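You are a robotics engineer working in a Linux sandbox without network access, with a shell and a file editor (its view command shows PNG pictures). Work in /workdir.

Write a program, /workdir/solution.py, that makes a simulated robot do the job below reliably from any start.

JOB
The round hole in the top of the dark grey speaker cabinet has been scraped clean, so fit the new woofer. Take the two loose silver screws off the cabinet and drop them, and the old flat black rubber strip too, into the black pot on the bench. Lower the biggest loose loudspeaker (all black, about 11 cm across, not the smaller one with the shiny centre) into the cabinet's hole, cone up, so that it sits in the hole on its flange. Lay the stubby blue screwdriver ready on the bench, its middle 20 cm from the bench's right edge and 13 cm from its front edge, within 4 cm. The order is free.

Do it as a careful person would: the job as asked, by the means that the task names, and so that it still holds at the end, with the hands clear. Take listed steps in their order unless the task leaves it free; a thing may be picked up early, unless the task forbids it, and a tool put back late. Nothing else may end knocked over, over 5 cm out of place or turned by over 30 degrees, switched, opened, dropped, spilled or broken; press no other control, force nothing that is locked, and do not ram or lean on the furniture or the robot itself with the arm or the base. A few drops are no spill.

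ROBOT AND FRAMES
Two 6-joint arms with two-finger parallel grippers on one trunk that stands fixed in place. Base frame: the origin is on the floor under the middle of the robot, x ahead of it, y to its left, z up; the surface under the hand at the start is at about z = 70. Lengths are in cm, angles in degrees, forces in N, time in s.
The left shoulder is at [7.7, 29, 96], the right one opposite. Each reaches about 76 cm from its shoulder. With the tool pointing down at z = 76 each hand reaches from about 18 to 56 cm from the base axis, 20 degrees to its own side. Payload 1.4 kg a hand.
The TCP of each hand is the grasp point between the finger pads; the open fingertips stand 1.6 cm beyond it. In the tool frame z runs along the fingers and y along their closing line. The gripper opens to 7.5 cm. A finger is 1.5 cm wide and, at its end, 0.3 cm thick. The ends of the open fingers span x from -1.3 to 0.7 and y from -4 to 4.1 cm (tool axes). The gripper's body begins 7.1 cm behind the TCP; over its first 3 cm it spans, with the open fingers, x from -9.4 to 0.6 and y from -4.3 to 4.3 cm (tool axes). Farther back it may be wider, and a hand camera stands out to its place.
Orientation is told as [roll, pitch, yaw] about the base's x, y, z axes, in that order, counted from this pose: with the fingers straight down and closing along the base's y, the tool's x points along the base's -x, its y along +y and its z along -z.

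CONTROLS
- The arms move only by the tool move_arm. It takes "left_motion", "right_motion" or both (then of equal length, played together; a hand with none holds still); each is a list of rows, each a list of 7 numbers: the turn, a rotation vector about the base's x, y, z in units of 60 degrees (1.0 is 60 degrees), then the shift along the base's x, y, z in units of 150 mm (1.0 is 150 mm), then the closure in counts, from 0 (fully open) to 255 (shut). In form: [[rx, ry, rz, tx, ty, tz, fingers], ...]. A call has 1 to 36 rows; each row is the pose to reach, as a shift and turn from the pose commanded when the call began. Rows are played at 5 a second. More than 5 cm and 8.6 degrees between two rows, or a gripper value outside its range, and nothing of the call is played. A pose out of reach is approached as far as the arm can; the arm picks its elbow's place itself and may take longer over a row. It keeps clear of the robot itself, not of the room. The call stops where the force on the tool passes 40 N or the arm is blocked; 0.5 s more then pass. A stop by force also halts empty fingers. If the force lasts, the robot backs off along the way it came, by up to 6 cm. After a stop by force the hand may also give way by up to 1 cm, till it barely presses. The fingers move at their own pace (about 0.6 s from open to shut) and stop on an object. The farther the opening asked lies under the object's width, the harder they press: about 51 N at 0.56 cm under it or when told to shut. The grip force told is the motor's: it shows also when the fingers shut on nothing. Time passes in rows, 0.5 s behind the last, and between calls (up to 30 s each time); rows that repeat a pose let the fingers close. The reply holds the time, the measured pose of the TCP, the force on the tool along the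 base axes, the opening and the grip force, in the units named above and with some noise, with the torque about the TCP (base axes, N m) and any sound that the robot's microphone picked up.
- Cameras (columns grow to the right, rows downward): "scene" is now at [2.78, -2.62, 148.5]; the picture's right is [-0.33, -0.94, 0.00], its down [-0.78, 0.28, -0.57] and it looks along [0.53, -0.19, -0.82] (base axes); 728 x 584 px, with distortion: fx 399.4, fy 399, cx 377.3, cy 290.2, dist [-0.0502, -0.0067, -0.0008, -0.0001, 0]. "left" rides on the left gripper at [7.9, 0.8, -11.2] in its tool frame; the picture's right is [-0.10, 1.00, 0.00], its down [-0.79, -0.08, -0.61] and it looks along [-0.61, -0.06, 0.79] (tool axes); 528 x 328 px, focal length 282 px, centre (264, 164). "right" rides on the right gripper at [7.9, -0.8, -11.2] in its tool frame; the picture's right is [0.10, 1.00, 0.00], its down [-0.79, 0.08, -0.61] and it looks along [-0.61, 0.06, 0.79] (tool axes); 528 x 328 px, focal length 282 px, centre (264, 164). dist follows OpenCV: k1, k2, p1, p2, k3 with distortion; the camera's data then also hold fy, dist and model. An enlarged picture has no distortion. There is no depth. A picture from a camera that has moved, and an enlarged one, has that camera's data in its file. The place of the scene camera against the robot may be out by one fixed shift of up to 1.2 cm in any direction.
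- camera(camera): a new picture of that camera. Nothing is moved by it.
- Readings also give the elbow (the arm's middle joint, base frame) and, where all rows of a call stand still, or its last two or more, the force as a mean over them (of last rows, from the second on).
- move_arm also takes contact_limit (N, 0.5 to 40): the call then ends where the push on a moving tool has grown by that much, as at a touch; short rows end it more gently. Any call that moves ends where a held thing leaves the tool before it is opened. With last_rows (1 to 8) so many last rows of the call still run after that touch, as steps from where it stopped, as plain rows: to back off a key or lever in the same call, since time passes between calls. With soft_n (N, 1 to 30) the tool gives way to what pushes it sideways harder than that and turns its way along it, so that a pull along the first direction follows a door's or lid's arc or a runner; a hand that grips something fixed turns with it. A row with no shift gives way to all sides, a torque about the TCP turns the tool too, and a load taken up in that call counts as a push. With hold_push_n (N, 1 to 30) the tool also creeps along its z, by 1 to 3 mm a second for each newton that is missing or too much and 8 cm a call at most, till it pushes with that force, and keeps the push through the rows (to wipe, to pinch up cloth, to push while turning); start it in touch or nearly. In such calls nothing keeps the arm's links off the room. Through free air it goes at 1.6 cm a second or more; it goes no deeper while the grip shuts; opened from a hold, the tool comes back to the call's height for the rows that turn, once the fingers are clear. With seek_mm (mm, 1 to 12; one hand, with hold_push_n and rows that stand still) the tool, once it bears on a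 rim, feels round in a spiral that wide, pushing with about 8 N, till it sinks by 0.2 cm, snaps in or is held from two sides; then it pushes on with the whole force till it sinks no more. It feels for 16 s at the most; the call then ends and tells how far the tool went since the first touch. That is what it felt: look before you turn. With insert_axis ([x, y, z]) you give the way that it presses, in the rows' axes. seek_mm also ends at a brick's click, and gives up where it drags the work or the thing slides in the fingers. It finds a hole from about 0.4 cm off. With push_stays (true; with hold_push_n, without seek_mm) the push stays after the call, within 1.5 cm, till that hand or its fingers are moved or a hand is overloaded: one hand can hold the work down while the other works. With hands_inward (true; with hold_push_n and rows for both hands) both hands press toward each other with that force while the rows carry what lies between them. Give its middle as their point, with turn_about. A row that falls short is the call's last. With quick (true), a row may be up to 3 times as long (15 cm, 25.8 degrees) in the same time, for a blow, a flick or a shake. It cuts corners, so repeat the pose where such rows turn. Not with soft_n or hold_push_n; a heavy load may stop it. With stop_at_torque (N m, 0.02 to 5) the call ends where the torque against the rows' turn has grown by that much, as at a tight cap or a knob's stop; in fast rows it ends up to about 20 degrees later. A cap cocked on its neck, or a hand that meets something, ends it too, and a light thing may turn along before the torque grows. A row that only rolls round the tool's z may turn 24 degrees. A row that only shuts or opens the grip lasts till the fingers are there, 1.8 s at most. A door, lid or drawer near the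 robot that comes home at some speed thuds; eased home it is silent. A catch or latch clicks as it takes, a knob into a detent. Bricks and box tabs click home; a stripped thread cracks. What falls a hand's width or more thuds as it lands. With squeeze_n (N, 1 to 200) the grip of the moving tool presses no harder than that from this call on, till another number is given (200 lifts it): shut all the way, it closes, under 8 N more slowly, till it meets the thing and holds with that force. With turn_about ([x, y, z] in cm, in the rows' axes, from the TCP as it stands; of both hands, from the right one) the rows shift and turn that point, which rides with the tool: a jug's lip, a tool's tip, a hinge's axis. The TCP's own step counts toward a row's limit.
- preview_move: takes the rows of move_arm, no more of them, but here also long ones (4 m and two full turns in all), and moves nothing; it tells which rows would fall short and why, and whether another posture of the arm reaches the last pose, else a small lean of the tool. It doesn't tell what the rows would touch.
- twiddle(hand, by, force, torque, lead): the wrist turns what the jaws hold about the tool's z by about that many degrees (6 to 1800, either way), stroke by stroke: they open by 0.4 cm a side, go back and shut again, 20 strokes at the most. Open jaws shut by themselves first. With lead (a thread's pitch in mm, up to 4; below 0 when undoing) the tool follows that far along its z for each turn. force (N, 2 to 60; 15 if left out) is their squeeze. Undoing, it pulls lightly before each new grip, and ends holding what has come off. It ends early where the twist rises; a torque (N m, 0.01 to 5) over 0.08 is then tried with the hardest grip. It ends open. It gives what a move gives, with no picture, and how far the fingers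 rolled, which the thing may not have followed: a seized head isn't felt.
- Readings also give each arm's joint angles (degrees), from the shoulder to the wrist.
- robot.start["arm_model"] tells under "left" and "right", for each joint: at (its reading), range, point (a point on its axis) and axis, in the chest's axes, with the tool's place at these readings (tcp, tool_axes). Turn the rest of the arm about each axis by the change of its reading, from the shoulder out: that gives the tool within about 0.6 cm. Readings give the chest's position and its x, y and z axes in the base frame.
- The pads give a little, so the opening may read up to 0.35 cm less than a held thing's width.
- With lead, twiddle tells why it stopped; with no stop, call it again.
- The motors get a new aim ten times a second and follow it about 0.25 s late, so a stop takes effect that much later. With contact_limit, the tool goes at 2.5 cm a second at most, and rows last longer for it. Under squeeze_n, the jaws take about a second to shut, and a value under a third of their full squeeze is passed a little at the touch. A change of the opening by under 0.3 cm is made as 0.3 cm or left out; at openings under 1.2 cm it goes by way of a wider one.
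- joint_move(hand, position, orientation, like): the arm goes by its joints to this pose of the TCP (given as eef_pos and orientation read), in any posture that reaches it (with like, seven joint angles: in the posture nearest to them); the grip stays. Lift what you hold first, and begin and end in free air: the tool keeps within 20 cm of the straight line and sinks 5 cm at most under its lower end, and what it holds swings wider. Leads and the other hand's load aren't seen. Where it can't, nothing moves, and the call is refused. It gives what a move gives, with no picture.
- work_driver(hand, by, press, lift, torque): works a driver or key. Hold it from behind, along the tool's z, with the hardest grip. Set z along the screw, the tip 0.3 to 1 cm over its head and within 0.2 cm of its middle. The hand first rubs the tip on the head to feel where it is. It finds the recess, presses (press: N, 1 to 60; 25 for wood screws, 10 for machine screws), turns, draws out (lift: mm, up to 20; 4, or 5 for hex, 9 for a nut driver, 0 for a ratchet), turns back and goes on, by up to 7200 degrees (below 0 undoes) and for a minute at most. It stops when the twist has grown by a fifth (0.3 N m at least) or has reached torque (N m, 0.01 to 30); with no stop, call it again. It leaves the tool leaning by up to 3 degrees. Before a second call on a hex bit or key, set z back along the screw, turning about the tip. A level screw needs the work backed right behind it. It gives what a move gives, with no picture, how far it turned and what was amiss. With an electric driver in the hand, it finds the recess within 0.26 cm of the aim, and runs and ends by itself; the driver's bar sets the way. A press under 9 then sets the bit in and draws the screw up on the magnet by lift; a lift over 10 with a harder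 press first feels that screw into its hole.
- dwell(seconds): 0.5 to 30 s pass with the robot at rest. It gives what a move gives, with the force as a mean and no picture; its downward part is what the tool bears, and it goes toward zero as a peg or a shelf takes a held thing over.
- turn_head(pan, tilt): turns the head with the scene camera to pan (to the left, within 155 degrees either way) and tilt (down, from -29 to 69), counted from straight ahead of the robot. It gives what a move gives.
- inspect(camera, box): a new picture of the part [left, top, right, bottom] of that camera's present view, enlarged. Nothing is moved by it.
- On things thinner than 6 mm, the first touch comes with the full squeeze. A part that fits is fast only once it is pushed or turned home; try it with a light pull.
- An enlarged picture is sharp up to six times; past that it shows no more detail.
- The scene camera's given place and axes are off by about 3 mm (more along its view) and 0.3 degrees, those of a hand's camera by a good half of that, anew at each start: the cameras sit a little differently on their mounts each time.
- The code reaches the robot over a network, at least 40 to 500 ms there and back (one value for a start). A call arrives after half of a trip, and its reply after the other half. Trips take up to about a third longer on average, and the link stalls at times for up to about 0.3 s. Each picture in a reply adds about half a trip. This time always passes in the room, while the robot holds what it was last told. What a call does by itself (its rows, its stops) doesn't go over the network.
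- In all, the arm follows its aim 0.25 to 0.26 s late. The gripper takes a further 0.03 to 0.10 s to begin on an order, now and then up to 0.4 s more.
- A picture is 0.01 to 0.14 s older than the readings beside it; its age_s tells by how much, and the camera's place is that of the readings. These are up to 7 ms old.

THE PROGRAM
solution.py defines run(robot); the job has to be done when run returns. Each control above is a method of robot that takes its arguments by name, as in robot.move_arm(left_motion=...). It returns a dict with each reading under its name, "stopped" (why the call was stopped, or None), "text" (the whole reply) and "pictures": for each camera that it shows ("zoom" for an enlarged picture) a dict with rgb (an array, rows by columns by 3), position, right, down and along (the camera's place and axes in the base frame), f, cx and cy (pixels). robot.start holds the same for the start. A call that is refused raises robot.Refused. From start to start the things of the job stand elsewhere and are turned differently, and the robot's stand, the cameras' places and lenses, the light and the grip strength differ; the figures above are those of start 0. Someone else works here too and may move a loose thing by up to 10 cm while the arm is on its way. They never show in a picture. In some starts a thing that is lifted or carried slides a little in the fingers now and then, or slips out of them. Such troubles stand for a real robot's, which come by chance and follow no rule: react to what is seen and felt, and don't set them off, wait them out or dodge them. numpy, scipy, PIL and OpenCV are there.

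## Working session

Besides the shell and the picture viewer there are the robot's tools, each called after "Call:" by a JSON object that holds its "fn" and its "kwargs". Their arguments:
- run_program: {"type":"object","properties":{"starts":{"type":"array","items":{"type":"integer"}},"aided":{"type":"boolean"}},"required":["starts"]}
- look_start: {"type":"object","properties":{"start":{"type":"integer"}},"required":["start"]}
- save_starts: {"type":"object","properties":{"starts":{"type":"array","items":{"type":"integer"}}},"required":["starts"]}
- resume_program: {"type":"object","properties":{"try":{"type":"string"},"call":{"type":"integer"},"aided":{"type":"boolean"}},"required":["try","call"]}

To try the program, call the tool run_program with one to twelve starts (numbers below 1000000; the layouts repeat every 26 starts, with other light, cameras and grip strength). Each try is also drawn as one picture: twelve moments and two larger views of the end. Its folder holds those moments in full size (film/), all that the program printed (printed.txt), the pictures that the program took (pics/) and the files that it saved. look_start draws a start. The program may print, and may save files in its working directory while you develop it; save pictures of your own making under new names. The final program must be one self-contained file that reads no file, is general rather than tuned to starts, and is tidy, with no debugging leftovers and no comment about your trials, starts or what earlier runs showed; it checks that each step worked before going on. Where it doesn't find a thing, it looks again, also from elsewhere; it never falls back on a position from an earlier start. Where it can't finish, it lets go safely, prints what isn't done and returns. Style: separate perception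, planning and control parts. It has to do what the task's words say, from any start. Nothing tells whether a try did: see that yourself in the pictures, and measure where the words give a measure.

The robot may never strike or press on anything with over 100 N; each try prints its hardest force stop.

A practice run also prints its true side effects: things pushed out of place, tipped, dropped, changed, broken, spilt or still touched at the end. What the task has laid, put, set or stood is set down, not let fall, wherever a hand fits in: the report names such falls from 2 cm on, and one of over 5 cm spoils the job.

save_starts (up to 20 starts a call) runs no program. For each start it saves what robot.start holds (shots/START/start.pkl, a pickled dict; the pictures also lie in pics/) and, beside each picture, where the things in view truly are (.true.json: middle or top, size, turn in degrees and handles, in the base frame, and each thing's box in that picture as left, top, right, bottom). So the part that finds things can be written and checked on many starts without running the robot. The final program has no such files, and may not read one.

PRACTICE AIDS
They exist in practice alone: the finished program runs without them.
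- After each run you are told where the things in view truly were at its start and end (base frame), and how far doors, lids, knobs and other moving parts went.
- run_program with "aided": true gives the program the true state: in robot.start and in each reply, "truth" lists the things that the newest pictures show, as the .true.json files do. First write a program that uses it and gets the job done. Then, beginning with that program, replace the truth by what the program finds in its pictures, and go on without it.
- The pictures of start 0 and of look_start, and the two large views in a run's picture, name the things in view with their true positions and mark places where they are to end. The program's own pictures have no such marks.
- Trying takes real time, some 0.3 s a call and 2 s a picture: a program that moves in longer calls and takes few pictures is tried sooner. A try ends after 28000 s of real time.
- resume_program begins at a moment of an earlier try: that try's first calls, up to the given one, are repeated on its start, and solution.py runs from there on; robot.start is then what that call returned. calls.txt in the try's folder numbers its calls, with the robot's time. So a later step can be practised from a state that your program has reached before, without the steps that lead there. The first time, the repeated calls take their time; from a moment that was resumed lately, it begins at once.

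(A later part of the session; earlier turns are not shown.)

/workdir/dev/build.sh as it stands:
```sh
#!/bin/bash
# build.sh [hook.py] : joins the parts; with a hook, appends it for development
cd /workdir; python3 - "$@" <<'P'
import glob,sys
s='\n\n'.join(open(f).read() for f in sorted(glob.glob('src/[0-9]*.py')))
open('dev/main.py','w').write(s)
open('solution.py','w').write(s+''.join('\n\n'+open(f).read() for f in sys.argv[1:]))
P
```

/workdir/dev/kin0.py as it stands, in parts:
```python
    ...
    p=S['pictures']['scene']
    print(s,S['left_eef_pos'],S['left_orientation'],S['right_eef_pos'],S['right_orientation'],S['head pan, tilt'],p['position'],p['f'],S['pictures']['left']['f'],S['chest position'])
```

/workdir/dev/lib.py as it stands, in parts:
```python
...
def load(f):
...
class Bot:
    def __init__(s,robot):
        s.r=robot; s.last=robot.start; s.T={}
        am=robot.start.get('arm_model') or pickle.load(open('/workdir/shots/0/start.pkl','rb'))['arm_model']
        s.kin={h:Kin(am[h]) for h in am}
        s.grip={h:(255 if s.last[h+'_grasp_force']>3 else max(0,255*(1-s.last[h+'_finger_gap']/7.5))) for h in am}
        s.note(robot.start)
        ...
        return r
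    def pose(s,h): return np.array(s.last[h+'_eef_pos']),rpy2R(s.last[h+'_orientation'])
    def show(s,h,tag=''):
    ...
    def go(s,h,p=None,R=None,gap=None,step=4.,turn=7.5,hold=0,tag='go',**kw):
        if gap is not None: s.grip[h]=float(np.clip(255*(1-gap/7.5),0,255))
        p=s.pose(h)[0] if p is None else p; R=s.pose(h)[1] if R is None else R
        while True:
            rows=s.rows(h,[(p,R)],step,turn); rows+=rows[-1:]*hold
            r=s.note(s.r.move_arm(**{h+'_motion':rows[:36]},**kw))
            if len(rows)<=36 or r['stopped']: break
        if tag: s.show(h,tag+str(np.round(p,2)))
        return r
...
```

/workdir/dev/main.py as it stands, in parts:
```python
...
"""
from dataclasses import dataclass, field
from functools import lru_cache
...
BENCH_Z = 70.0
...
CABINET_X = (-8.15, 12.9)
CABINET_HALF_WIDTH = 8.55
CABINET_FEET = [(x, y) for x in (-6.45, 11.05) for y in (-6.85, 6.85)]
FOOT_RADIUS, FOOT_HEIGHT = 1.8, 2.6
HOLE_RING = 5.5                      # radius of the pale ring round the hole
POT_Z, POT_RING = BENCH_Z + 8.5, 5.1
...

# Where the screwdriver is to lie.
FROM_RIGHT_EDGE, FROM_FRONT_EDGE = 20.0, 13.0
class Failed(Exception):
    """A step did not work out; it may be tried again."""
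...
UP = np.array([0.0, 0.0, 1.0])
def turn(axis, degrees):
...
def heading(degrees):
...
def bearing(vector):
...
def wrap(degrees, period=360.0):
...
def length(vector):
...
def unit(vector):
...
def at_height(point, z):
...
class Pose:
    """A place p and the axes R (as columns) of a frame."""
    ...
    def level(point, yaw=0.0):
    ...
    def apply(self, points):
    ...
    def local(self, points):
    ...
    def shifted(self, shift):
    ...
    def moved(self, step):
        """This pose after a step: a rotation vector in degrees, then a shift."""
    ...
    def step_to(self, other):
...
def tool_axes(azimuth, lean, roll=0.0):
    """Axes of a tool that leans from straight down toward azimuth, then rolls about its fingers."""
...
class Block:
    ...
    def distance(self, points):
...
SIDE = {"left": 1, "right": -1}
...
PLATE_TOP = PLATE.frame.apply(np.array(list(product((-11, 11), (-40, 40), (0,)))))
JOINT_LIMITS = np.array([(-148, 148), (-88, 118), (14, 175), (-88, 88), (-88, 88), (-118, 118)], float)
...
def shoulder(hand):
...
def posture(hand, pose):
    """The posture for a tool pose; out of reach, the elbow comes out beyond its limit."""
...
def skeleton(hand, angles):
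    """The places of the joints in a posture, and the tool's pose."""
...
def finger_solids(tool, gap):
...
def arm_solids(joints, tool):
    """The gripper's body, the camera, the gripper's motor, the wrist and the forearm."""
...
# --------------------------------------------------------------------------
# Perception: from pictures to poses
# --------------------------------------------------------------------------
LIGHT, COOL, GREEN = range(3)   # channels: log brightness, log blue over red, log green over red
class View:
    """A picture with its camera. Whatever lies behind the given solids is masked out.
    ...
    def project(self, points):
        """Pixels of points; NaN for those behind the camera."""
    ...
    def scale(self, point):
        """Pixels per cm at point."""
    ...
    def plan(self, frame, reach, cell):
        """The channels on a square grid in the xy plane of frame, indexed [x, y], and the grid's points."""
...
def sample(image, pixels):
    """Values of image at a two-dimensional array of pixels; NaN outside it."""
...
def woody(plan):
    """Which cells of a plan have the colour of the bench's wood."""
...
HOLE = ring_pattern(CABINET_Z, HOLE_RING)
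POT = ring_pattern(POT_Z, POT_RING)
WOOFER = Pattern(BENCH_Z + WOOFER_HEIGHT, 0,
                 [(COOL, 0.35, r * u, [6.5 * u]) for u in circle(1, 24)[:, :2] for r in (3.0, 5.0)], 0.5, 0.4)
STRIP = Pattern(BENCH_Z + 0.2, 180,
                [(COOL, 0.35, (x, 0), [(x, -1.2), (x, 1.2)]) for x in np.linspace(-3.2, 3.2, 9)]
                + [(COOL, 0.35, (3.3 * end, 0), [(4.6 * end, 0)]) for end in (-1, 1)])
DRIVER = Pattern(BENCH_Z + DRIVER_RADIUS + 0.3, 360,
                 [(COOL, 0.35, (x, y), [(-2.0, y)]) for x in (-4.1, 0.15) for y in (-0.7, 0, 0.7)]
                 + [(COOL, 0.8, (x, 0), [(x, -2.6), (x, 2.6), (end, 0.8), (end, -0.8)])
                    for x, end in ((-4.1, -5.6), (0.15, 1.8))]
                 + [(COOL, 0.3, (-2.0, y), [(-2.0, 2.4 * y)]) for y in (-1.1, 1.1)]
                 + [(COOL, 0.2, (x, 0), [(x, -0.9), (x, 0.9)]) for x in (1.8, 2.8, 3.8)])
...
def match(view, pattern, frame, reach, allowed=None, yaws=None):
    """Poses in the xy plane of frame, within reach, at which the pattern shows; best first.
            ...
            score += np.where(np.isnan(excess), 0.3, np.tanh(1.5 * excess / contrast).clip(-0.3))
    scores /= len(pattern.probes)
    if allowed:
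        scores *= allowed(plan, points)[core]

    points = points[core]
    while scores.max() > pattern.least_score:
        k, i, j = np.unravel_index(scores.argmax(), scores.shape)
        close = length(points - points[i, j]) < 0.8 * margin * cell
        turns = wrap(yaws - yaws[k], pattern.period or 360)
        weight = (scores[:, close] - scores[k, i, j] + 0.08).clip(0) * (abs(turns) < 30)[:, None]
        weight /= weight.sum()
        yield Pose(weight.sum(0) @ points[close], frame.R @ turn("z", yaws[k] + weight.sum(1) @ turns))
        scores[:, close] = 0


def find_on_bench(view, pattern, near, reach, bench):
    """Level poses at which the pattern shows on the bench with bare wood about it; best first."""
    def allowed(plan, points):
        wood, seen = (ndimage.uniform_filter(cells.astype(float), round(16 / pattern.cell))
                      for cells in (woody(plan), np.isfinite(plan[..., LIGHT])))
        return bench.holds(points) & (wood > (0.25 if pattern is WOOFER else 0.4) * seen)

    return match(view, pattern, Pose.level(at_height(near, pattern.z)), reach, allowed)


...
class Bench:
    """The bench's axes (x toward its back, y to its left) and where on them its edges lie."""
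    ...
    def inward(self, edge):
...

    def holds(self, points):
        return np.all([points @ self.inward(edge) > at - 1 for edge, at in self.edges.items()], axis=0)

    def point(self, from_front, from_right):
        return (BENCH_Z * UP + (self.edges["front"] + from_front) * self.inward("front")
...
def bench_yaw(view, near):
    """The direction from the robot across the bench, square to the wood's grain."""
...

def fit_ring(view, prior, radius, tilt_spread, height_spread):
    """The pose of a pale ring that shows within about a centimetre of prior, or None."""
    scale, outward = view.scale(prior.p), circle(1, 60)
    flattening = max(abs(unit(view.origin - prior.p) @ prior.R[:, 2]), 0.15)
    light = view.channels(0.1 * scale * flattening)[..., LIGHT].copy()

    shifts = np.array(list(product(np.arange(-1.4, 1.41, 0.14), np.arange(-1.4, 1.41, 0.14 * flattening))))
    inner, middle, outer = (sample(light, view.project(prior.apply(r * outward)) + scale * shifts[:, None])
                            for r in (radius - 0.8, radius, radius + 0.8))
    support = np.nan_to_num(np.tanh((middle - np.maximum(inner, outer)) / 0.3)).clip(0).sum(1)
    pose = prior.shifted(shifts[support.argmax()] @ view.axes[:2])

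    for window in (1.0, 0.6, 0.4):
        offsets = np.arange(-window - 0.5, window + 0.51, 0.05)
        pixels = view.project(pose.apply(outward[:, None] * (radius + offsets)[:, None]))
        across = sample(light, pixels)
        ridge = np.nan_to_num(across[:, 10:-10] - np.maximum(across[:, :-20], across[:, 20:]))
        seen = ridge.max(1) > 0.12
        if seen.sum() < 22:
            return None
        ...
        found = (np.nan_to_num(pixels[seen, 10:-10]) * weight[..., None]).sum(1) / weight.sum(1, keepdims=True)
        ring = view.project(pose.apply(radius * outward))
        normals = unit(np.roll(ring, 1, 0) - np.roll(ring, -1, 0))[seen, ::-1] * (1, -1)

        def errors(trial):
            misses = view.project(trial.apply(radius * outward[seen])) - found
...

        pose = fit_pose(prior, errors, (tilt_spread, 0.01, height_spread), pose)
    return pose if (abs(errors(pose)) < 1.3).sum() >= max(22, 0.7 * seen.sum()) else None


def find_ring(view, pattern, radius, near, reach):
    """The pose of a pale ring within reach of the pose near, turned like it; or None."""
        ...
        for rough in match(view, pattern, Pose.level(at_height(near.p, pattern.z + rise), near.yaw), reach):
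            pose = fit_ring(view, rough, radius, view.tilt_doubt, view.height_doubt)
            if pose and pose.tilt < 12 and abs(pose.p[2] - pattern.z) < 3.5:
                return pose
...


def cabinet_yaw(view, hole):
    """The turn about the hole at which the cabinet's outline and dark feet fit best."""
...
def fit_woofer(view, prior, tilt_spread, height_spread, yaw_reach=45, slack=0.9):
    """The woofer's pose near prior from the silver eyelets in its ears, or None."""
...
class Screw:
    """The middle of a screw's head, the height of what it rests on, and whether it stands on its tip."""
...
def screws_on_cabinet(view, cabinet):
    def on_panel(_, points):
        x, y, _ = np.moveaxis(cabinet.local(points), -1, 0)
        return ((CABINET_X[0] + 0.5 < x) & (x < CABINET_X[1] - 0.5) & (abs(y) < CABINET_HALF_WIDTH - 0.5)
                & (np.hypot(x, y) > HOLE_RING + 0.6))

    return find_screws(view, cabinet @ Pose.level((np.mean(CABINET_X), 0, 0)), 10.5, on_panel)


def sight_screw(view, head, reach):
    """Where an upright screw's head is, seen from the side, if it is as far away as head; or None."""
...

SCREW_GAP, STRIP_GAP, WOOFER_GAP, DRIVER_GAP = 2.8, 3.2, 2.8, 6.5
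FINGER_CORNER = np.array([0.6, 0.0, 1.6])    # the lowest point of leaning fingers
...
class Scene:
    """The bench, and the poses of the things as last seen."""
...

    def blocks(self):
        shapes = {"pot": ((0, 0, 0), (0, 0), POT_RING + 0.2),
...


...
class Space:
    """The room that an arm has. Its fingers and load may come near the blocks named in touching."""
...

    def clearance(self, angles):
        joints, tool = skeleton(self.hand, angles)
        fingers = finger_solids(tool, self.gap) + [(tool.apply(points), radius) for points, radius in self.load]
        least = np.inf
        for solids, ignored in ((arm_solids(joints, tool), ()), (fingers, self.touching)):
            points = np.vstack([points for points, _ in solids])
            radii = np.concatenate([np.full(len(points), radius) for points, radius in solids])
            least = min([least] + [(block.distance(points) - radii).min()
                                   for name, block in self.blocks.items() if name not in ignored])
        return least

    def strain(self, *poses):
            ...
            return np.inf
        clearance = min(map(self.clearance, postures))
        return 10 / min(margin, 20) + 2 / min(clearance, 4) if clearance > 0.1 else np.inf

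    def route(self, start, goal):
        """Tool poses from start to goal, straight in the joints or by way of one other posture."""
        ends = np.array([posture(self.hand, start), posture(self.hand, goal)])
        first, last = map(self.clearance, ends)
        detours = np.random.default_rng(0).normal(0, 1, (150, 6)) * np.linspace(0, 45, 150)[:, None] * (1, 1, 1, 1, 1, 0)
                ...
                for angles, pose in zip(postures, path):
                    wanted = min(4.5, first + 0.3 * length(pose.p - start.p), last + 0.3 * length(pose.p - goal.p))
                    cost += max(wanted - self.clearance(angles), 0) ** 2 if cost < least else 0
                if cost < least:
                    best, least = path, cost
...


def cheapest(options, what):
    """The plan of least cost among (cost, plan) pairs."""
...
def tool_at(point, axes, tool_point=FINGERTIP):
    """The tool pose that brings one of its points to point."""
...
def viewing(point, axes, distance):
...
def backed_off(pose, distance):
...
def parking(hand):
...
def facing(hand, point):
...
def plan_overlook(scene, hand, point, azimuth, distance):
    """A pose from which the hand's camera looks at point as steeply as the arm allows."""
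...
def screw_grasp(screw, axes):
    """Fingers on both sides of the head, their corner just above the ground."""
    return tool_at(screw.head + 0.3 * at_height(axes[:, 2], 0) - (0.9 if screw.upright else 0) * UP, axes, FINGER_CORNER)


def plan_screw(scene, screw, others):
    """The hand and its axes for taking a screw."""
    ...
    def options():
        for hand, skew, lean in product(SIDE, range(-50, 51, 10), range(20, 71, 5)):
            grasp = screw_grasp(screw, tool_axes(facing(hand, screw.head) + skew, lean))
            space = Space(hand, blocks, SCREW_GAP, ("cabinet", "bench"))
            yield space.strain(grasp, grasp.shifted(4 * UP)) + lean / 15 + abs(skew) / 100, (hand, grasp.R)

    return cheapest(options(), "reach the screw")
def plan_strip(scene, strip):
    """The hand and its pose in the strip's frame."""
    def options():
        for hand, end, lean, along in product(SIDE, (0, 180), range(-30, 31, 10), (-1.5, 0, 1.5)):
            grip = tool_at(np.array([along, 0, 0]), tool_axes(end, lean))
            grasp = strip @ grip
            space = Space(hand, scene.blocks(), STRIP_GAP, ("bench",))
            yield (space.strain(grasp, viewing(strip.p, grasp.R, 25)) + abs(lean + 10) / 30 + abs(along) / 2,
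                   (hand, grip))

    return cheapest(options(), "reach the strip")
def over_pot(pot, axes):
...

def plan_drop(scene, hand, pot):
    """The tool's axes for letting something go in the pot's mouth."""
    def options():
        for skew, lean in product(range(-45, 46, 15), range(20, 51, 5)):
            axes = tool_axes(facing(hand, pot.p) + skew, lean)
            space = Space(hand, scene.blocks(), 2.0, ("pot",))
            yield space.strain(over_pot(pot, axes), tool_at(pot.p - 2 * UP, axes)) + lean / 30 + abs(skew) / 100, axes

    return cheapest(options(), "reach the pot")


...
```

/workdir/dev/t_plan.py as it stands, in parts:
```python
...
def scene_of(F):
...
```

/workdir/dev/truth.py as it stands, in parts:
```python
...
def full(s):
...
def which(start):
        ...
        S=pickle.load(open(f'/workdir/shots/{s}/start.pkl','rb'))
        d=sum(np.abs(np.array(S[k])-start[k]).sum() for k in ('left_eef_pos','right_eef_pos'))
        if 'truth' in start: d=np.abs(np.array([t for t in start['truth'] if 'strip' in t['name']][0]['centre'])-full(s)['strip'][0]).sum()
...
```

```bash
cd /workdir; cat > /tmp/t.py <<'P'
import sys; sys.path.insert(0,'/workdir/dev')
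from t_plan import *
def why(sp,pose):
    q=posture(sp.hand,pose); m=np.minimum(q-JOINT_LIMITS[:,0],JOINT_LIMITS[:,1]-q); j,t=skeleton(sp.hand,q); r=[]
    for n,(p,rad) in zip(['body','cam','motor','wrist','fore','f','f'],arm_solids(j,t)+finger_solids(t,sp.gap)):
        for b,B in sp.blocks.items():
            if n=='f' and b in sp.touching: continue
            r.append((round((B.distance(p)-rad).min(),1),n,str(b)[:18]))
    return f'm{m.min():.0f}@{m.argmin()} '+' '.join(f'{a}:{n}-{b}' for a,n,b in sorted(r)[:2])
if __name__=='__main__':
  for s in (0,10):
    F=full(s); sc=scene_of(F); S=Screw(at_height(F['screws'][1],88.2),86.9,True)
    for az in (-55,-45,-35,-25,-10):
        for lean in range(45,75,5):
            w=why(Space('left',sc.blocks(),2.8,('cabinet','bench')),screw_grasp(S,tool_axes(az,lean)))
            if not w.startswith('m-'): print(s,az,lean,w); break
  F=full(6); sc=scene_of(F); P=Pose.level(*F['strip'])
  for end in (0,180):
    for lean in (-20,-10,0,10):
        g=P@tool_at(np.zeros(3),tool_axes(end,lean)); sp=Space('left',sc.blocks(),3.2,('bench',)); print(end,lean,why(sp,g),'|',why(sp,viewing(P.p,g.R,25)))
P
cp /tmp/t.py dev/why.py; python3 /tmp/t.py
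```

```text
0 -55 55 m28@2 0.4:f-('foot', 11.05, 6. 3.8:f-('foot', 11.05, 6.
0 -45 50 m21@2 0.5:f-('foot', 11.05, 6. 3.8:f-('foot', 11.05, 6.
0 -35 50 m28@2 0.6:f-('foot', 11.05, 6. 3.8:f-('foot', 11.05, 6.
0 -25 50 m29@2 0.5:f-('foot', 11.05, 6. 3.6:f-('foot', 11.05, 6.
0 -10 50 m23@2 0.5:f-('foot', 11.05, 6. 3.3:f-('foot', 11.05, 6.
10 -55 65 m4@2 0.4:f-('foot', 11.05, 6. 3.8:f-('foot', 11.05, 6.
10 -45 65 m28@2 0.5:f-('foot', 11.05, 6. 3.8:f-('foot', 11.05, 6.
10 -35 60 m20@2 0.6:f-('foot', 11.05, 6. 3.8:f-('foot', 11.05, 6.
10 -25 60 m24@2 0.6:f-('foot', 11.05, 6. 3.7:f-('foot', 11.05, 6.
10 -10 60 m16@2 0.6:f-('foot', 11.05, 6. 3.4:f-('foot', 11.05, 6.
0 -20 m39@3 -1.9:f-woofer 0.1:body-woofer | m18@3 5.3:f-woofer 5.9:f-woofer
0 -10 m53@3 -1.3:f-woofer 1.0:f-woofer | m32@3 6.0:f-woofer 6.9:f-woofer
0 0 m53@2 -0.8:f-woofer 1.7:f-woofer | m46@3 5.8:cam-plate 6.8:f-woofer
0 10 m42@2 -0.2:f-woofer 2.4:f-woofer | m42@2 2.8:cam-plate 5.8:body-plate
180 -20 m-42@5 0.2:wrist-plate 0.5:fore-plate | m-38@5 -1.3:body-plate 1.6:motor-plate
180 -10 m-44@5 2.6:f-woofer 2.7:wrist-plate | m-43@5 0.6:body-plate 1.9:f-plate
180 0 m-46@5 2.1:f-woofer 4.2:body-woofer | m-46@5 2.7:body-plate 3.8:f-plate
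180 10 m-48@5 1.3:f-woofer 3.6:body-woofer | m-49@5 5.0:body-plate 5.8:f-woofer
```

```bash
cd /workdir; python3 - <<'P'
def sub(f,*pairs):
    s=open(f).read()
    for a,b in pairs:
        assert s.count(a)==1,(f,a[:60],s.count(a)); s=s.replace(a,b)
    open(f,'w').write(s)
sub('src/1_geometry.py',("FOOT_RADIUS, FOOT_HEIGHT = 1.8, 2.6","FOOT_RADIUS, FOOT_HEIGHT = 1.6, 2.6"))
sub('src/3_planning.py',
("2.8, 3.2, 2.8, 6.5","2.6, 3.2, 2.8, 6.5"),
('''    def clearance(self, angles):
        joints''','''    def clearances(self, angles):
        """How far the arm, and the fingers with their load, are from the nearest block."""
        joints'''),
('''        least = np.inf
        for solids''','''        least = []
        for solids'''),
('''            least = min([least] + [(block.distance(points) - radii).min()
                                   for name, block in self.blocks.items() if name not in ignored])
        return least
''','''            least.append(min((block.distance(points) - radii).min()
                             for name, block in self.blocks.items() if name not in ignored))
        return np.array(least)
'''),
('''        clearance = min(map(self.clearance, postures))
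        return 10 / min(margin, 20) + 2 / min(clearance, 4) if clearance > 0.1 else np.inf
''','''        arm, fingers = np.min([self.clearances(angles) for angles in postures], axis=0)
        return 10 / min(margin, 20) + 2 / min(arm, 4) + 0.7 / min(fingers, 2) if min(arm, fingers) > 0.1 else np.inf
'''),
("first, last = map(self.clearance, ends)","first, last = map(self.clearances, ends)"),
('''                    wanted = min(4.5, first + 0.3 * length(pose.p - start.p), last + 0.3 * length(pose.p - goal.p))
                    cost += max(wanted - self.clearance(angles), 0) ** 2 if cost < least else 0
''','''                    wanted = np.minimum(first + 0.3 * length(pose.p - start.p), last + 0.3 * length(pose.p - goal.p))
                    if cost < least:
                        cost += np.sum((wanted.clip(max=4.5) - self.clearances(angles)).clip(0) ** 2)
'''),
('''        for hand, skew, lean in product(SIDE, range(-50, 51, 10), range(20, 71, 5)):
            grasp = screw_grasp(screw, tool_axes(facing(hand, screw.head) + skew, lean))
            space = Space(hand, blocks, SCREW_GAP, ("cabinet", "bench"))
            yield space.strain(grasp, grasp.shifted(4 * UP)) + lean / 15 + abs(skew) / 100, (hand, grasp.R)
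''','''        for hand in SIDE:
            dropping = drop_cost(scene, hand)
            space = Space(hand, blocks, SCREW_GAP, ("cabinet", "bench"))
            for skew, lean in product(range(-40, 41, 10), range(20, 71, 3)):
                grasp = screw_grasp(screw, tool_axes(facing(hand, screw.head) + skew, lean))
                yield dropping + space.strain(grasp, grasp.shifted(3 * UP)) + lean / 15 + abs(skew) / 50, (hand, grasp.R)
'''),
('''        for hand, end, lean, along in product(SIDE, (0, 180), range(-30, 31, 10), (-1.5, 0, 1.5)):
            grip = tool_at(np.array([along, 0, 0]), tool_axes(end, lean))
            grasp = strip @ grip
            space = Space(hand, scene.blocks(), STRIP_GAP, ("bench",))
            yield (space.strain(grasp, viewing(strip.p, grasp.R, 25)) + abs(lean + 10) / 30 + abs(along) / 2,
                   (hand, grip))
''','''        for hand in SIDE:
            dropping = drop_cost(scene, hand)
            space = Space(hand, scene.blocks(), STRIP_GAP, ("bench",))
            for end, lean, along in product((0, 180), range(-30, 31, 10), (-1.5, 0, 1.5)):
                grip = tool_at(np.array([along, 0, 0]), tool_axes(end, lean))
                grasp = strip @ grip
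                strain = space.strain(grasp, viewing(strip.p, grasp.R, 25))
                yield dropping + strain + abs(lean + 10) / 30 + abs(along) / 2, (hand, grip)
'''),
('''def plan_drop(scene, hand, pot):
    """The tool's axes for letting something go in the pot's mouth."""
    def options():
        for skew, lean in product(range(-45, 46, 15), range(20, 51, 5)):
            axes = tool_axes(facing(hand, pot.p) + skew, lean)
            space = Space(hand, scene.blocks(), 2.0, ("pot",))
            yield space.strain(over_pot(pot, axes), tool_at(pot.p - 2 * UP, axes)) + lean / 30 + abs(skew) / 100, axes

    return cheapest(options(), "reach the pot")
''','''def drop_options(scene, hand):
    """Costs and tool axes for letting something go in the pot's mouth."""
    pot, space = scene.poses["pot"], Space(hand, scene.blocks(), 2.0, ("pot",))
    for skew, lean in product(range(-45, 46, 15), range(20, 51, 5)):
        axes = tool_axes(facing(hand, pot.p) + skew, lean)
        strain = space.strain(over_pot(pot, axes), tool_at(pot.p - 2 * UP, axes))
        yield strain + abs(lean - 30) / 30 + abs(skew) / 100, axes


def drop_cost(scene, hand):
    return min(cost for cost, _ in drop_options(scene, hand)) + length(scene.poses["pot"].p - shoulder(hand)) / 20
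'''))
sub('src/2_perception.py',
('''def fit_ring(view, prior, radius, tilt_spread, height_spread):
    """The pose of a pale ring that shows within about a centimetre of prior, or None."""''',
'''def fit_ring(view, prior, radius, reach=1.4, doubt=1.0):
    """The pose of a pale ring that shows within reach of prior, or None."""'''),
('''    shifts = np.array(list(product(np.arange(-1.4, 1.41, 0.14), np.arange(-1.4, 1.41, 0.14 * flattening))))
    inner, middle, outer = (sample(light, view.project(prior.apply(r * outward)) + scale * shifts[:, None])
                            for r in (radius - 0.8, radius, radius + 0.8))
    support = np.nan_to_num(np.tanh((middle - np.maximum(inner, outer)) / 0.3)).clip(0).sum(1)
    pose = prior.shifted(shifts[support.argmax()] @ view.axes[:2])
''','''    shifts = np.array(list(product(np.arange(-reach, reach, 0.16), np.arange(-reach, reach, 0.16 * flattening))))
    pose, most = None, 0
    for tilt in doubt * view.tilt_doubt * np.arange(-2, 3):
        tilted = prior.moved(np.r_[tilt * unit(np.cross(UP, view.origin - prior.p)), 0, 0, 0])
        inner, middle, outer = (sample(light, view.project(tilted.apply(r * outward)) + scale * shifts[:, None])
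                                for r in (radius - 0.8, radius, radius + 0.8))
        support = np.nan_to_num(np.tanh((middle - np.maximum(inner, outer)) / 0.3)).clip(0).sum(1)
        if support.max() >= most:
            pose, most = tilted.shifted(shifts[support.argmax()] @ view.axes[:2]), support.max()
'''),
("(tilt_spread, 0.01, height_spread), pose)","(doubt * view.tilt_doubt, 0.01, doubt * view.height_doubt), pose)"),
("fit_ring(view, rough, radius, view.tilt_doubt, view.height_doubt)","fit_ring(view, rough, radius)"),
)
P
cat > dev/sub.py <<'P'
import glob
def sub(f,*pairs):
    f=glob.glob(f'/workdir/src/{f}*.py')[0] if len(str(f))<3 else f
    s=open(f).read()
    for a,b in pairs:
        assert s.count(a)==1,(f,a[:60],s.count(a)); s=s.replace(a,b)
    open(f,'w').write(s)
def put(f,start,new):
    "replace the top-level (or same-indent) definition beginning with start"
    import re
    f=glob.glob(f'/workdir/src/{f}*.py')[0]; s=open(f).read(); assert s.count('\n'+start)==1,(f,start,s.count('\n'+start))
    i=s.index('\n'+start)+1; ind=len(start)-len(start.lstrip())
    m=re.compile(r'\n\n+(?= {0,%d}\S)'%ind).search(s,i); j=m.start() if m else len(s.rstrip())
    open(f,'w').write(s[:i]+new.strip('\n')+s[j:])
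P
cat > src/4_control.py <<'P'
# --------------------------------------------------------------------------
# Control: moving the arms and taking pictures
# --------------------------------------------------------------------------

ROW_SHIFT, ROW_TURN, FULL_GAP = 4.5, 8.0, 7.5


class Arm:
    """One arm. Steps are reckoned from where it is, so what its soft joints sag stays made up for."""

    def __init__(self, rig, hand):
        self.rig, self.hand = rig, hand
        self.asked_gap = FULL_GAP
        self.held_width = None

    @property
    def pose(self):
        readings = self.rig.readings
        return Pose(np.array(readings[self.hand + "_eef_pos"], float),
                    turn("xyz", readings[self.hand + "_orientation"]) @ tool_axes(0, 0))

    @property
    def gap(self):
        return self.rig.readings[self.hand + "_finger_gap"]

    def solids(self):
        joints, _ = skeleton(self.hand, posture(self.hand, self.pose))
        return (finger_solids(self.pose, self.gap) + arm_solids(joints, self.pose)
                + [(np.array([joints[0] - 5 * UP, joints[1]]), 6.0)])

    def play(self, steps, **options):
        closure = 255 * (1 - self.asked_gap / FULL_GAP)
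        rows = [[*map(float, step / (60, 60, 60, 15, 15, 15)), closure] for step in steps]
        stopped = self.rig.call("move_arm", **{self.hand + "_motion": rows}, **options)["stopped"]
        if self.held_width and self.gap < 0.4 * self.held_width:
            self.held_width = None
            raise Failed("it slipped out of the fingers")
        if stopped:
            raise Failed(f"the {self.hand} arm was stopped: {stopped}")

    def follow(self, path, pace=1.0):
        """Pass through the poses, easing in and out of each call."""
        path = [self.pose, *path]
        steps = np.array([here.step_to(there) for here, there in zip(path, path[1:])])
        rows = np.cumsum(np.r_[0, np.maximum(length(steps[:, :3]) / ROW_TURN, length(steps[:, 3:]) / ROW_SHIFT)]) / pace

        def pose_at(row):
            share, index = np.modf(np.interp(row, rows, np.linspace(0, len(steps) - 1e-9, len(rows))))
            return path[int(index)].moved(share * steps[int(index)])

        stops = np.linspace(0, rows[-1], int(rows[-1] / 21) + 2)
        for first, last in zip(stops, stops[1:]):
            eased = (1 - np.cos(np.linspace(0, np.pi, int(np.pi / 2 * (last - first)) + 3)[1:])) / 2
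            self.play([pose_at(first).step_to(pose_at(row)) for row in first + (last - first) * eased])

    def shift(self, vector, pace=0.4):
        self.follow([self.pose.shifted(vector)], pace)

    def settle(self, goal, tolerance, tries=4):
        """Work off what friction has left between the tool and goal."""
        for _ in range(tries):
            error = self.pose.step_to(goal)
            if length(error[3:]) < tolerance and length(error[:3]) < 3:
                break
            self.follow([self.pose.moved(0.7 * error)], 0.4)

    def move(self, goal, tolerance, pace=0.4, tries=4):
        self.follow([goal], pace)
        self.settle(goal, tolerance, tries)

    def touch(self):
        """Creep along the fingers till they rest on something."""
        self.play(np.zeros((12, 6)), hold_push_n=2)

    def open(self, gap):
        self.asked_gap, self.held_width = gap, None
        self.play(np.zeros((2, 6)))

    def grip(self, thinnest, thickest):
        """Shut the fingers on something of the given width."""
        self.asked_gap = 0.0
        self.play(np.zeros((3, 6)))
        if not thinnest <= self.gap <= thickest:
            raise Failed(f"the fingers shut to {self.gap} cm")
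        self.held_width = self.gap


class Rig:
    """The robot with its arms, cameras and latest readings."""

    def __init__(self, robot):
        self.robot, self.readings = robot, dict(robot.start)
        self.arms = {hand: Arm(self, hand) for hand in SIDE}
        self.wide_views = {}

    def call(self, control, **arguments):
        try:
            reply = getattr(self.robot, control)(**arguments)
        except self.robot.Refused as refusal:
            raise Failed(f"{control} was refused: {refusal}") from refusal
        self.readings.update(reply)
        return reply

    def turn_head(self, pan, tilt):
        if length(np.subtract(self.readings["head pan, tilt"], (pan, tilt))) > 1:
            self.call("turn_head", pan=pan, tilt=tilt)
            self.wide_views.pop("scene", None)

    def mount(self, camera):
        return self.arms[camera].pose if camera in self.arms else Pose.level((0, 0, 0))

    def view(self, camera, picture):
        if camera in self.arms:
            return View(picture, self.arms[camera].solids()[:3], on_hand=True)
        solids = [solid for arm in self.arms.values() for solid in arm.solids()]
        return View(picture, solids + [(PLATE_TOP, 1.0)], on_hand=False)

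    def look(self, camera):
        view = self.view(camera, self.call("camera", camera=camera)["pictures"][camera])
        self.wide_views[camera] = view, self.mount(camera)
        return view

    def look_closely(self, camera, point, reach):
        """An enlarged view of what lies within reach of point."""
        if camera not in self.wide_views:
            self.look(camera)
        wide, mount = self.wide_views[camera]
        point = mount.apply(self.mount(camera).local(point))
        half = wide.size * np.clip(reach * wide.scale(point) / wide.size[1], 1 / 12, 1 / 2)
        middle = np.nan_to_num(wide.project(point)).clip(half, wide.size - half)
        box = [int(edge) for edge in (*(middle - half), *(middle + half))]
        return self.view(camera, self.call("inspect", camera=camera, box=box)["pictures"]["zoom"])
P
cat > src/5_skills.py <<'P'
# --------------------------------------------------------------------------
# Skills: looking round, and the steps of the job
# --------------------------------------------------------------------------

AHEAD = Pose.level((45, 0, BENCH_Z))
HEAD_TURNS = ((0, 52), (-25, 60), (25, 60))


class Worker:
    def __init__(self, robot):
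        self.rig, self.scene = Rig(robot), Scene()
        self.poses = self.scene.poses

    def travel(self, arm, goal, pace=1.0, touching=(), load=()):
        space = Space(arm.hand, self.scene.blocks(), arm.gap, touching, load)
        arm.follow(space.route(arm.pose, goal), pace)

    def park(self):
        for arm in self.rig.arms.values():
            if length(arm.pose.p - parking(arm.hand).p) > 5:
                self.travel(arm, parking(arm.hand))

    def head_views(self):
        self.park()
        for pan, tilt in HEAD_TURNS:
            self.rig.turn_head(pan, tilt)
            yield self.rig.look("scene")

    def survey(self):
        view = next(self.head_views())
        pot, hole = find_ring(view, POT, POT_RING, AHEAD, 60), find_ring(view, HOLE, HOLE_RING, AHEAD, 60)
        self.poses["pot"] = pot
        if not self.scene.bench:
            self.scene.bench = Bench(bench_yaw(view, pot.p))
        if hole:
            self.cabinet_view = self.rig.look_closely("scene", hole.p, 13)
            hole = fit_ring(self.cabinet_view, hole, HOLE_RING)
            self.poses["cabinet"] = Pose.level(hole.p, cabinet_yaw(self.cabinet_view, hole.p))
        for name, pattern in (("woofer", WOOFER), ("strip", STRIP), ("screwdriver", DRIVER)):
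            pose = next(find_on_bench(view, pattern, AHEAD.p, 50, self.scene.in_front), None)
            if pose:
                self.poses[name] = pose

    def take_screw(self):
        self.survey()
        cabinet = self.poses["cabinet"]
        screw, *others = screws_on_cabinet(self.cabinet_view, cabinet)
        hand, axes = plan_screw(self.scene, screw, others)
        arm = self.rig.arms[hand]
        arm.open(SCREW_GAP)
        self.travel(arm, plan_overlook(self.scene, hand, (cabinet.p + screw.head) / 2, bearing(axes[:, 2]), 28))
        on_cabinet = cabinet.local(screw.head)
        seen = fit_ring(self.rig.look_closely(hand, cabinet.p, 9), cabinet, HOLE_RING, reach=3.5)
        if not seen:
            raise Failed("the cabinet is not where it was")
        arm.move(viewing(seen.apply(on_cabinet), axes, 21), 0.5)
        view = self.rig.look_closely(hand, seen.apply(on_cabinet / 2), 7)
        seen = fit_ring(view, seen, HOLE_RING, doubt=0.3) or seen
        head = sight_screw(view, seen.apply(on_cabinet), 1.5)
        if head is None:
            raise Failed("the screw is not where it was")
        seen = seen @ Pose.level((0, 0, 0), bearing(seen.local(head)) - bearing(on_cabinet))
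        head = view.origin + unit(head - view.origin) * length(seen.apply(on_cabinet) - view.origin)
        arm.move(backed_off(screw_grasp(replace(screw, head=head), axes), 2).shifted(0.7 * UP), 0.2)
        head = sight_screw(self.rig.look_closely(hand, head, 3), head, 1.0)
        if head is None:
            raise Failed("the screw is not where it was")
        arm.move(screw_grasp(replace(screw, head=head), axes), 0.15, pace=0.15)
        self.rig.look_closely(hand, head, 3)
        try:
            arm.grip(0.08, 1.6)
        finally:
            self.rig.look_closely(hand, head, 3)
            arm.shift(4 * UP - 3 * axes[:, 2])
        return arm

    def drop_in_pot(self, arm):
        axes = cheapest(drop_options(self.scene, arm.hand), "reach the pot")
        self.travel(arm, over_pot(self.poses["pot"], axes))
        pot = fit_ring(self.rig.look(arm.hand), self.poses["pot"], POT_RING, reach=3.5)
        if not pot:
            raise Failed("the pot is not where it was")
        arm.move(tool_at(pot.p + 4 * UP, axes), 0.5)
        arm.move(tool_at(pot.p - 2 * UP, axes), 0.5, tries=1)
        self.rig.look(arm.hand)
        arm.open(arm.gap + 1.5)
        arm.shift(9 * UP)

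    def take_strip(self):
        self.survey()
        strip = self.poses["strip"]
        hand, grip = plan_strip(self.scene, strip)
        arm = self.rig.arms[hand]
        arm.open(STRIP_GAP)
        self.travel(arm, viewing(strip.p, (strip @ grip).R, 25))
        seen = next(find_on_bench(self.rig.look(hand), STRIP, strip.p, 4), None)
        if not seen:
            raise Failed("the strip is not where it was")
        grasp = Pose.level(seen.p, strip.yaw + wrap(seen.yaw - strip.yaw, 180)) @ grip
        arm.move(backed_off(grasp, 2), 0.3)
        self.rig.look(hand)
        arm.touch()
        self.rig.look(hand)
        try:
            arm.grip(0.08, 1.8)
        finally:
            arm.shift(6 * UP)
        return arm
P
python3 - <<'P'
import sys; sys.path.insert(0,'/workdir/dev')
from sub import *
put(2,'def find_on_bench','''
def find_on_bench(view, pattern, near, reach, area=None):
    """Level poses at which the pattern shows with bare wood about it; best first."""
    def allowed(plan, points):
        wood, seen = (ndimage.uniform_filter(cells.astype(float), round(16 / pattern.cell))
                      for cells in (woody(plan), np.isfinite(plan[..., LIGHT])))
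        return (wood > (0.25 if pattern is WOOFER else 0.4) * seen) & (area(points) if area else True)

    return match(view, pattern, Pose.level(at_height(near, pattern.z)), reach, allowed)
''')
sub(2,('''    def holds(self, points):
        return np.all([points @ self.inward(edge) > at - 1 for edge, at in self.edges.items()], axis=0)

''',''),
('''    def on_panel(_, points):
        x, y, _ = np.moveaxis(cabinet.local(points), -1, 0)
        return ((CABINET_X[0] + 0.5 < x) & (x < CABINET_X[1] - 0.5) & (abs(y) < CABINET_HALF_WIDTH - 0.5)
                & (np.hypot(x, y) > HOLE_RING + 0.6))
''','''    def pale_on_panel(plan, points):
        x, y, _ = np.moveaxis(cabinet.local(points), -1, 0)
        panel = ((CABINET_X[0] + 0.5 < x) & (x < CABINET_X[1] - 0.5) & (abs(y) < CABINET_HALF_WIDTH - 0.5)
                 & (np.hypot(x, y) > HOLE_RING + 0.6))
        light, cool, _ = np.moveaxis(plan - np.nanmedian(plan[panel], axis=0), -1, 0)
        return panel & (cv2.blur(light, (5, 5)) > 0.35) & (cool > -0.4)
'''),("10.5, on_panel)","10.5, pale_on_panel)"),
("< 0.8 * margin * cell","< max(0.8 * margin * cell, 1.3)"))
sub(3,('''    def blocks(self):''','''    def in_front(self, points):
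        """Which points are in the free part of the bench, in front of the cabinet."""
        return (self.poses["cabinet"].p - points) @ heading(self.bench.yaw) > 9

    def blocks(self):'''))
sub(1,("dataclass, field","dataclass, field, replace"))
P
cat > dev/hook.py <<'P'
# ---- development hook
import sys as _sys, functools as _ft, time as _time
_sys.path.insert(0,'/workdir/dev')
np.set_printoptions(precision=2,suppress=True,linewidth=200)
_log=open('log.txt','w'); _n=[0]; _T={}; _rig=[None]
def _p(*a): print(*a,file=_log,flush=True)
def _f(x):
    if isinstance(x,Pose): return f'<{x.p} y{x.yaw:.0f} t{x.tilt:.1f}>'
    if isinstance(x,Screw): return f'S{x.head}{x.upright}'
    if isinstance(x,(list,tuple)): return '('+' '.join(map(_f,x))+')'
    if isinstance(x,np.ndarray) and x.shape==(3,3): return f'az{bearing(x[:,2]):.0f}/{np.degrees(np.arccos(np.clip(-x[2,2],-1,1))):.0f}'
    if isinstance(x,float): return f'{x:.2f}'
    return str(x) if x is None or isinstance(x,(str,int,np.ndarray,np.bool_)) else '.'
def _wrap(f,name):
    @_ft.wraps(f)
    def g(*a,**k):
        if name.startswith('Worker'): _p('##',name)
        try: r=f(*a,**k)
        except Failed as e: _p('  !!',name,e); raise
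        if hasattr(r,'__next__') and not name.startswith('Worker'): r=list(r); _p('  ',name,_f(a),'->',_f(r)); return iter(r)
        if not name.startswith('Worker'): _p('  ',name,_f(a),'->',_f(r))
        return r
    return g
for _k in list(globals()):
    if _k.startswith(('plan_','find_','sight_','screws_on')) or _k in('fit_ring','fit_woofer','bench_yaw'): globals()[_k]=_wrap(globals()[_k],_k)
for _k,_v in list(vars(Worker).items()):
    if callable(_v) and _k not in('__init__','travel','park','head_views'): setattr(Worker,_k,_wrap(_v,'Worker.'+_k))
_call=Rig.call
def _c(self,control,**a):
    _rig[0]=self; _n[0]+=1; r=_call(self,control,**a)
    if control=='move_arm':
        h='left' if 'left_motion' in a else 'right'; P=self.arms[h].pose; m=a[h+'_motion']
        _p(f'   [{_n[0]}] {h[0]} {len(m)}r',np.array(m[-1][3:6])*15,'->',P.p,_f(P.R),'F',r[h+'_ft_force'],'gap',r[h+'_finger_gap'],r['stopped'] or '',*[k for k in a if 'motion' not in k],*[l for l in r['text'].split('\n') if 'sound' in l.lower()])
    else:
        _p(f'   [{_n[0]}]',control,a.get('camera',''))
        for t in r.get('truth') or []:
            if any(w in t['name'] for w in('screw','strip','four-inch','pot','subwoofer')) and 'centre' in t:
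                v=(t['centre'],t.get('yaw'),t.get('tilt'))
                if t['name'] in _T and _T[t['name']]!=v: _p('       TRUE',t['name'],*v)
                _T[t['name']]=v
    return r
Rig.call=_c
P
cat > /tmp/r.py <<'P'
def run(robot):
    w=Worker(robot)
    for f in (w.take_screw,w.take_screw,w.take_strip):
        try: w.drop_in_pot(f())
        except Failed as e: print(e)
    w.park()
P
bash dev/build.sh dev/hook.py /tmp/r.py; cat > /tmp/t.py <<'P'
import sys,glob; sys.path.insert(0,'/workdir/dev')
from main import *; from lib import load; from truth import full
np.set_printoptions(precision=2,suppress=True,linewidth=170)
for d,s in (('008',26),('008',27),('008',33),('010',36)):
    F=full(s); w=View(load(f'/workdir/runs/{d}_start{s}/pics/009_zoom.png'),[],False); h=find_ring(w,HOLE,HOLE_RING,Pose.level(F['hole']),3); c=Pose.level(h.p,cabinet_yaw(w,h.p))
    print([(c.local(x.head),x.upright) for x in screws_on_cabinet(w,c)],fit_ring(w,h,HOLE_RING).p-F['hole'])
    w.height_doubt=2; print('   free',fit_ring(w,h,HOLE_RING).p-F['hole'],end=' ')
    w=View(load(f'/workdir/runs/{d}_start{s}/pics/011_zoom.png'),[],False); t=at_height(F['woofer'][0],74.8); print('woofer',fit_woofer(w,Pose.level(t),.3,2).p-t)
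for n in ('021_left','022_zoom','028_left','029_zoom','035_left','036_zoom','042_zoom'):
    v=View(load(f'/workdir/runs/010_start36/pics/{n}.png'),[],True); r=fit_ring(v,c,HOLE_RING,3.5)
    hd=sight_screw(v,at_height(F['screws'][1],88.2),1.5)
    print(n,r and (r.p-F['hole'],r.tilt),hd,hd is not None and v.project(hd))
P
python3 /tmp/t.py
```

```text
[(array([6.57, 6.14, 1.3 ]), True), (array([1.82, 7.16, 1.3 ]), True)] [-0.09 -0.41 -0.  ]
   free [-0.04 -0.42 -0.05] woofer [ 0.74 -0.64 -1.24]
[(array([6.63, 6.2 , 1.3 ]), True), (array([1.86, 7.19, 1.3 ]), True)] [-0.42  0.34  0.  ]
   free [-0.67  0.38  0.29] woofer [-0.26  0.24 -0.39]
[(array([6.57, 6.07, 1.3 ]), True), (array([1.85, 7.08, 1.3 ]), True)] [ 0.39  0.26 -0.  ]
   free [ 0.71  0.21 -0.36] woofer [ 1.52  0.14 -1.62]
[(array([6.64, 6.03, 1.3 ]), True), (array([1.88, 7.07, 1.3 ]), True)] [-1.45  0.01 -0.  ]
   free [-1.17 -0.03 -0.28] woofer [-0.29  0.07 -1.33]
021_left (array([ 0.22,  0.07, -0.21]), 2.8494482444954916) [70.76  0.28 88.46] [263.19  32.69]
022_zoom (array([-0.44,  0.64,  0.04]), 2.929976681190638) [70.78  0.32 88.46] [274.24  96.84]
028_left (array([-1.32,  1.21,  0.27]), 0.23287596601458965) [70.69  0.18 88.41] [263.06  99.02]
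029_zoom None [70.63  0.11 88.41] [263.05 208.31]
035_left None [70.59  0.05 88.43] [260.11 128.53]
036_zoom None [71.21  0.91 89.2 ] [318.06 248.66]
042_zoom None [69.97 -0.83 88.26] [206.8  204.54]
```

```bash
cd /workdir; python3 - <<'P'
import sys; sys.path.insert(0,'/workdir/dev')
from sub import *
sub(5,('''        arm.move(viewing(seen.apply(on_cabinet), axes, 21), 0.5)
        view = self.rig.look_closely(hand, seen.apply(on_cabinet / 2), 7)
        seen = fit_ring(view, seen, HOLE_RING, doubt=0.3) or seen
''','''        arm.move(viewing(seen.apply(on_cabinet), axes, 16.5), 0.4)
        view = self.rig.look_closely(hand, seen.apply(on_cabinet), 3)
'''),('''        head = sight_screw(self.rig.look_closely(hand, head, 3), head, 1.0)
        if head is None:
            raise Failed("the screw is not where it was")
''',''))
sub(3,("screw.head + 0.3 * at_height","screw.head + 0.45 * at_height"))
P
bash dev/build.sh dev/hook.py /tmp/r.py; python3 -c "
import json; d=json.load(open('shots/0/pics/000_scene.true.json')); print({k:v for k,v in d.items() if k!='things'})"
```

```text
{'time_s': 0.0}
```

Call:
{"fn": "run_program", "kwargs": {"starts": [38,40], "aided": true}}

```text
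start 38: the program ran to its end; ended at 161 s after 87 calls; force stops 0; side effects: none; picture: runs/011_start38/film.png
truly, at the start (base frame, cm): black rubber strip middle [33.9, 19.9, 70.1], turned 128.0 degrees; new four-inch woofer middle [45.3, 0.0, 72.4], turned 92.0 degrees; round woofer hole top [68.8, -8.7, 82.3], turned -54.0 degrees; stubby screwdriver middle [46.7, -21.1, 71.6], turned -169.0 degrees; repair bench top top [61.5, 34.8, 70.0], turned -90.0 degrees; low black pot middle [51.0, 19.1, 74.3], turned 17.0 degrees; iron socket switch middle [27.2, -10.0, 61.1], turned to -12.0 degrees (shut -12.0, open 12.0); pink repair ticket middle [59.0, -3.8, 70.1], its own corners [[60.1, -0.2, 70.0], [55.3, -3.8, 70.0], [57.9, -7.4, 70.0], [62.7, -3.9, 70.0]], 100% lying open; right bench drawer middle [42.5, 18.0, 59.7], slid to 0.0 (shut 0.0, open 28.0)
truly, at the end (base frame, cm): black rubber strip middle [51.5, 19.1, 71.0], turned 163.0 degrees; new four-inch woofer middle [45.3, 0.0, 72.4], turned 92.0 degrees; round woofer hole top [68.8, -8.7, 82.3], turned -54.0 degrees; stubby screwdriver middle [46.7, -21.1, 71.6], turned -169.0 degrees; repair bench top top [61.5, 34.8, 70.0], turned -90.0 degrees
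truly, parts that move: iron socket switch turns from -12 (shut) to 12 (open) degrees: -12 at the start, -12 to -12 on the way, -12 at the end; right bench drawer slides from 0 (shut) to 280 (open) mm: 0 at the start, 0 to 0 on the way, 0 at the end; lighter key slides from 0 (shut) to 4 (open) mm: -0 at the start, -0 to -0 on the way, -0 at the end; radio volume knob turns from 0 (shut) to 270 (open) degrees: 0 at the start, 0 to 0 on the way, 0 at the end; radio tuning knob turns from 0 (shut) to 270 (open) degrees: 0 at the start, 0 to 0 on the way, 0 at the end; radio tone knob turns from 0 (shut) to 270 (open) degrees: 0 at the start, 0 to 0 on the way, 0 at the end

start 40: the program ran to its end; ended at 162 s after 83 calls; force stops 0; side effects: none; picture: runs/011_start40/film.png
truly, at the start (base frame, cm): black rubber strip middle [35.2, 8.6, 70.1], turned 80.0 degrees; black pot top [46.7, 23.4, 70.4], turned 87.0 degrees; new four-inch woofer middle [26.8, -14.6, 72.4], turned -9.0 degrees; round woofer hole top [63.8, -8.7, 82.3], turned -54.0 degrees; stubby screwdriver middle [43.2, -20.1, 71.6], turned -72.0 degrees; low black pot middle [46.7, 23.4, 74.3], turned 87.0 degrees; terminal tag middle [61.4, 21.8, 75.1], turned -40.0 degrees; pink repair ticket middle [54.0, -3.8, 70.1], its own corners [[55.1, -0.2, 70.0], [50.3, -3.8, 70.0], [52.9, -7.4, 70.0], [57.7, -3.9, 70.0]], 100% lying open; amplifier board middle [60.6, 29.7, 76.6], turned -90.0 degrees; right bench drawer middle [37.5, 18.0, 59.7], slid to 0.0 (shut 0.0, open 28.0); subwoofer cabinet middle [65.7, -7.3, 80.8], turned -54.0 degrees; three-inch woofer middle [64.9, 24.4, 76.7], turned -78.0 degrees; radio volume knob middle [59.1, 41.0, 80.6], turned to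 0.0 degrees (shut 0.0, open 270.0)
truly, at the end (base frame, cm): black rubber strip middle [47.1, 23.2, 70.7], turned -173.0 degrees; new four-inch woofer middle [26.8, -14.6, 72.4], turned -9.0 degrees; round woofer hole top [63.8, -8.7, 82.3], turned -54.0 degrees; stubby screwdriver middle [43.2, -20.1, 71.6], turned -72.0 degrees; repair bench top top [56.5, 34.8, 70.0], turned -90.0 degrees
truly, parts that move: right bench drawer slides from 0 (shut) to 280 (open) mm: 0 at the start, 0 to 0 on the way, 0 at the end; radio volume knob turns from 0 (shut) to 270 (open) degrees: 0 at the start, 0 to 0 on the way, 0 at the end; lighter key slides from 0 (shut) to 4 (open) mm: -0 at the start, -0 to -0 on the way, -0 at the end; radio tuning knob turns from 0 (shut) to 270 (open) degrees: 0 at the start, 0 to 0 on the way, 0 at the end; radio tone knob turns from 0 (shut) to 270 (open) degrees: 0 at the start, 0 to 0 on the way, 0 at the end; iron socket switch turns from -12 (shut) to 12 (open) degrees: -12 at the start, -12 to -12 on the way, -12 at the end
```

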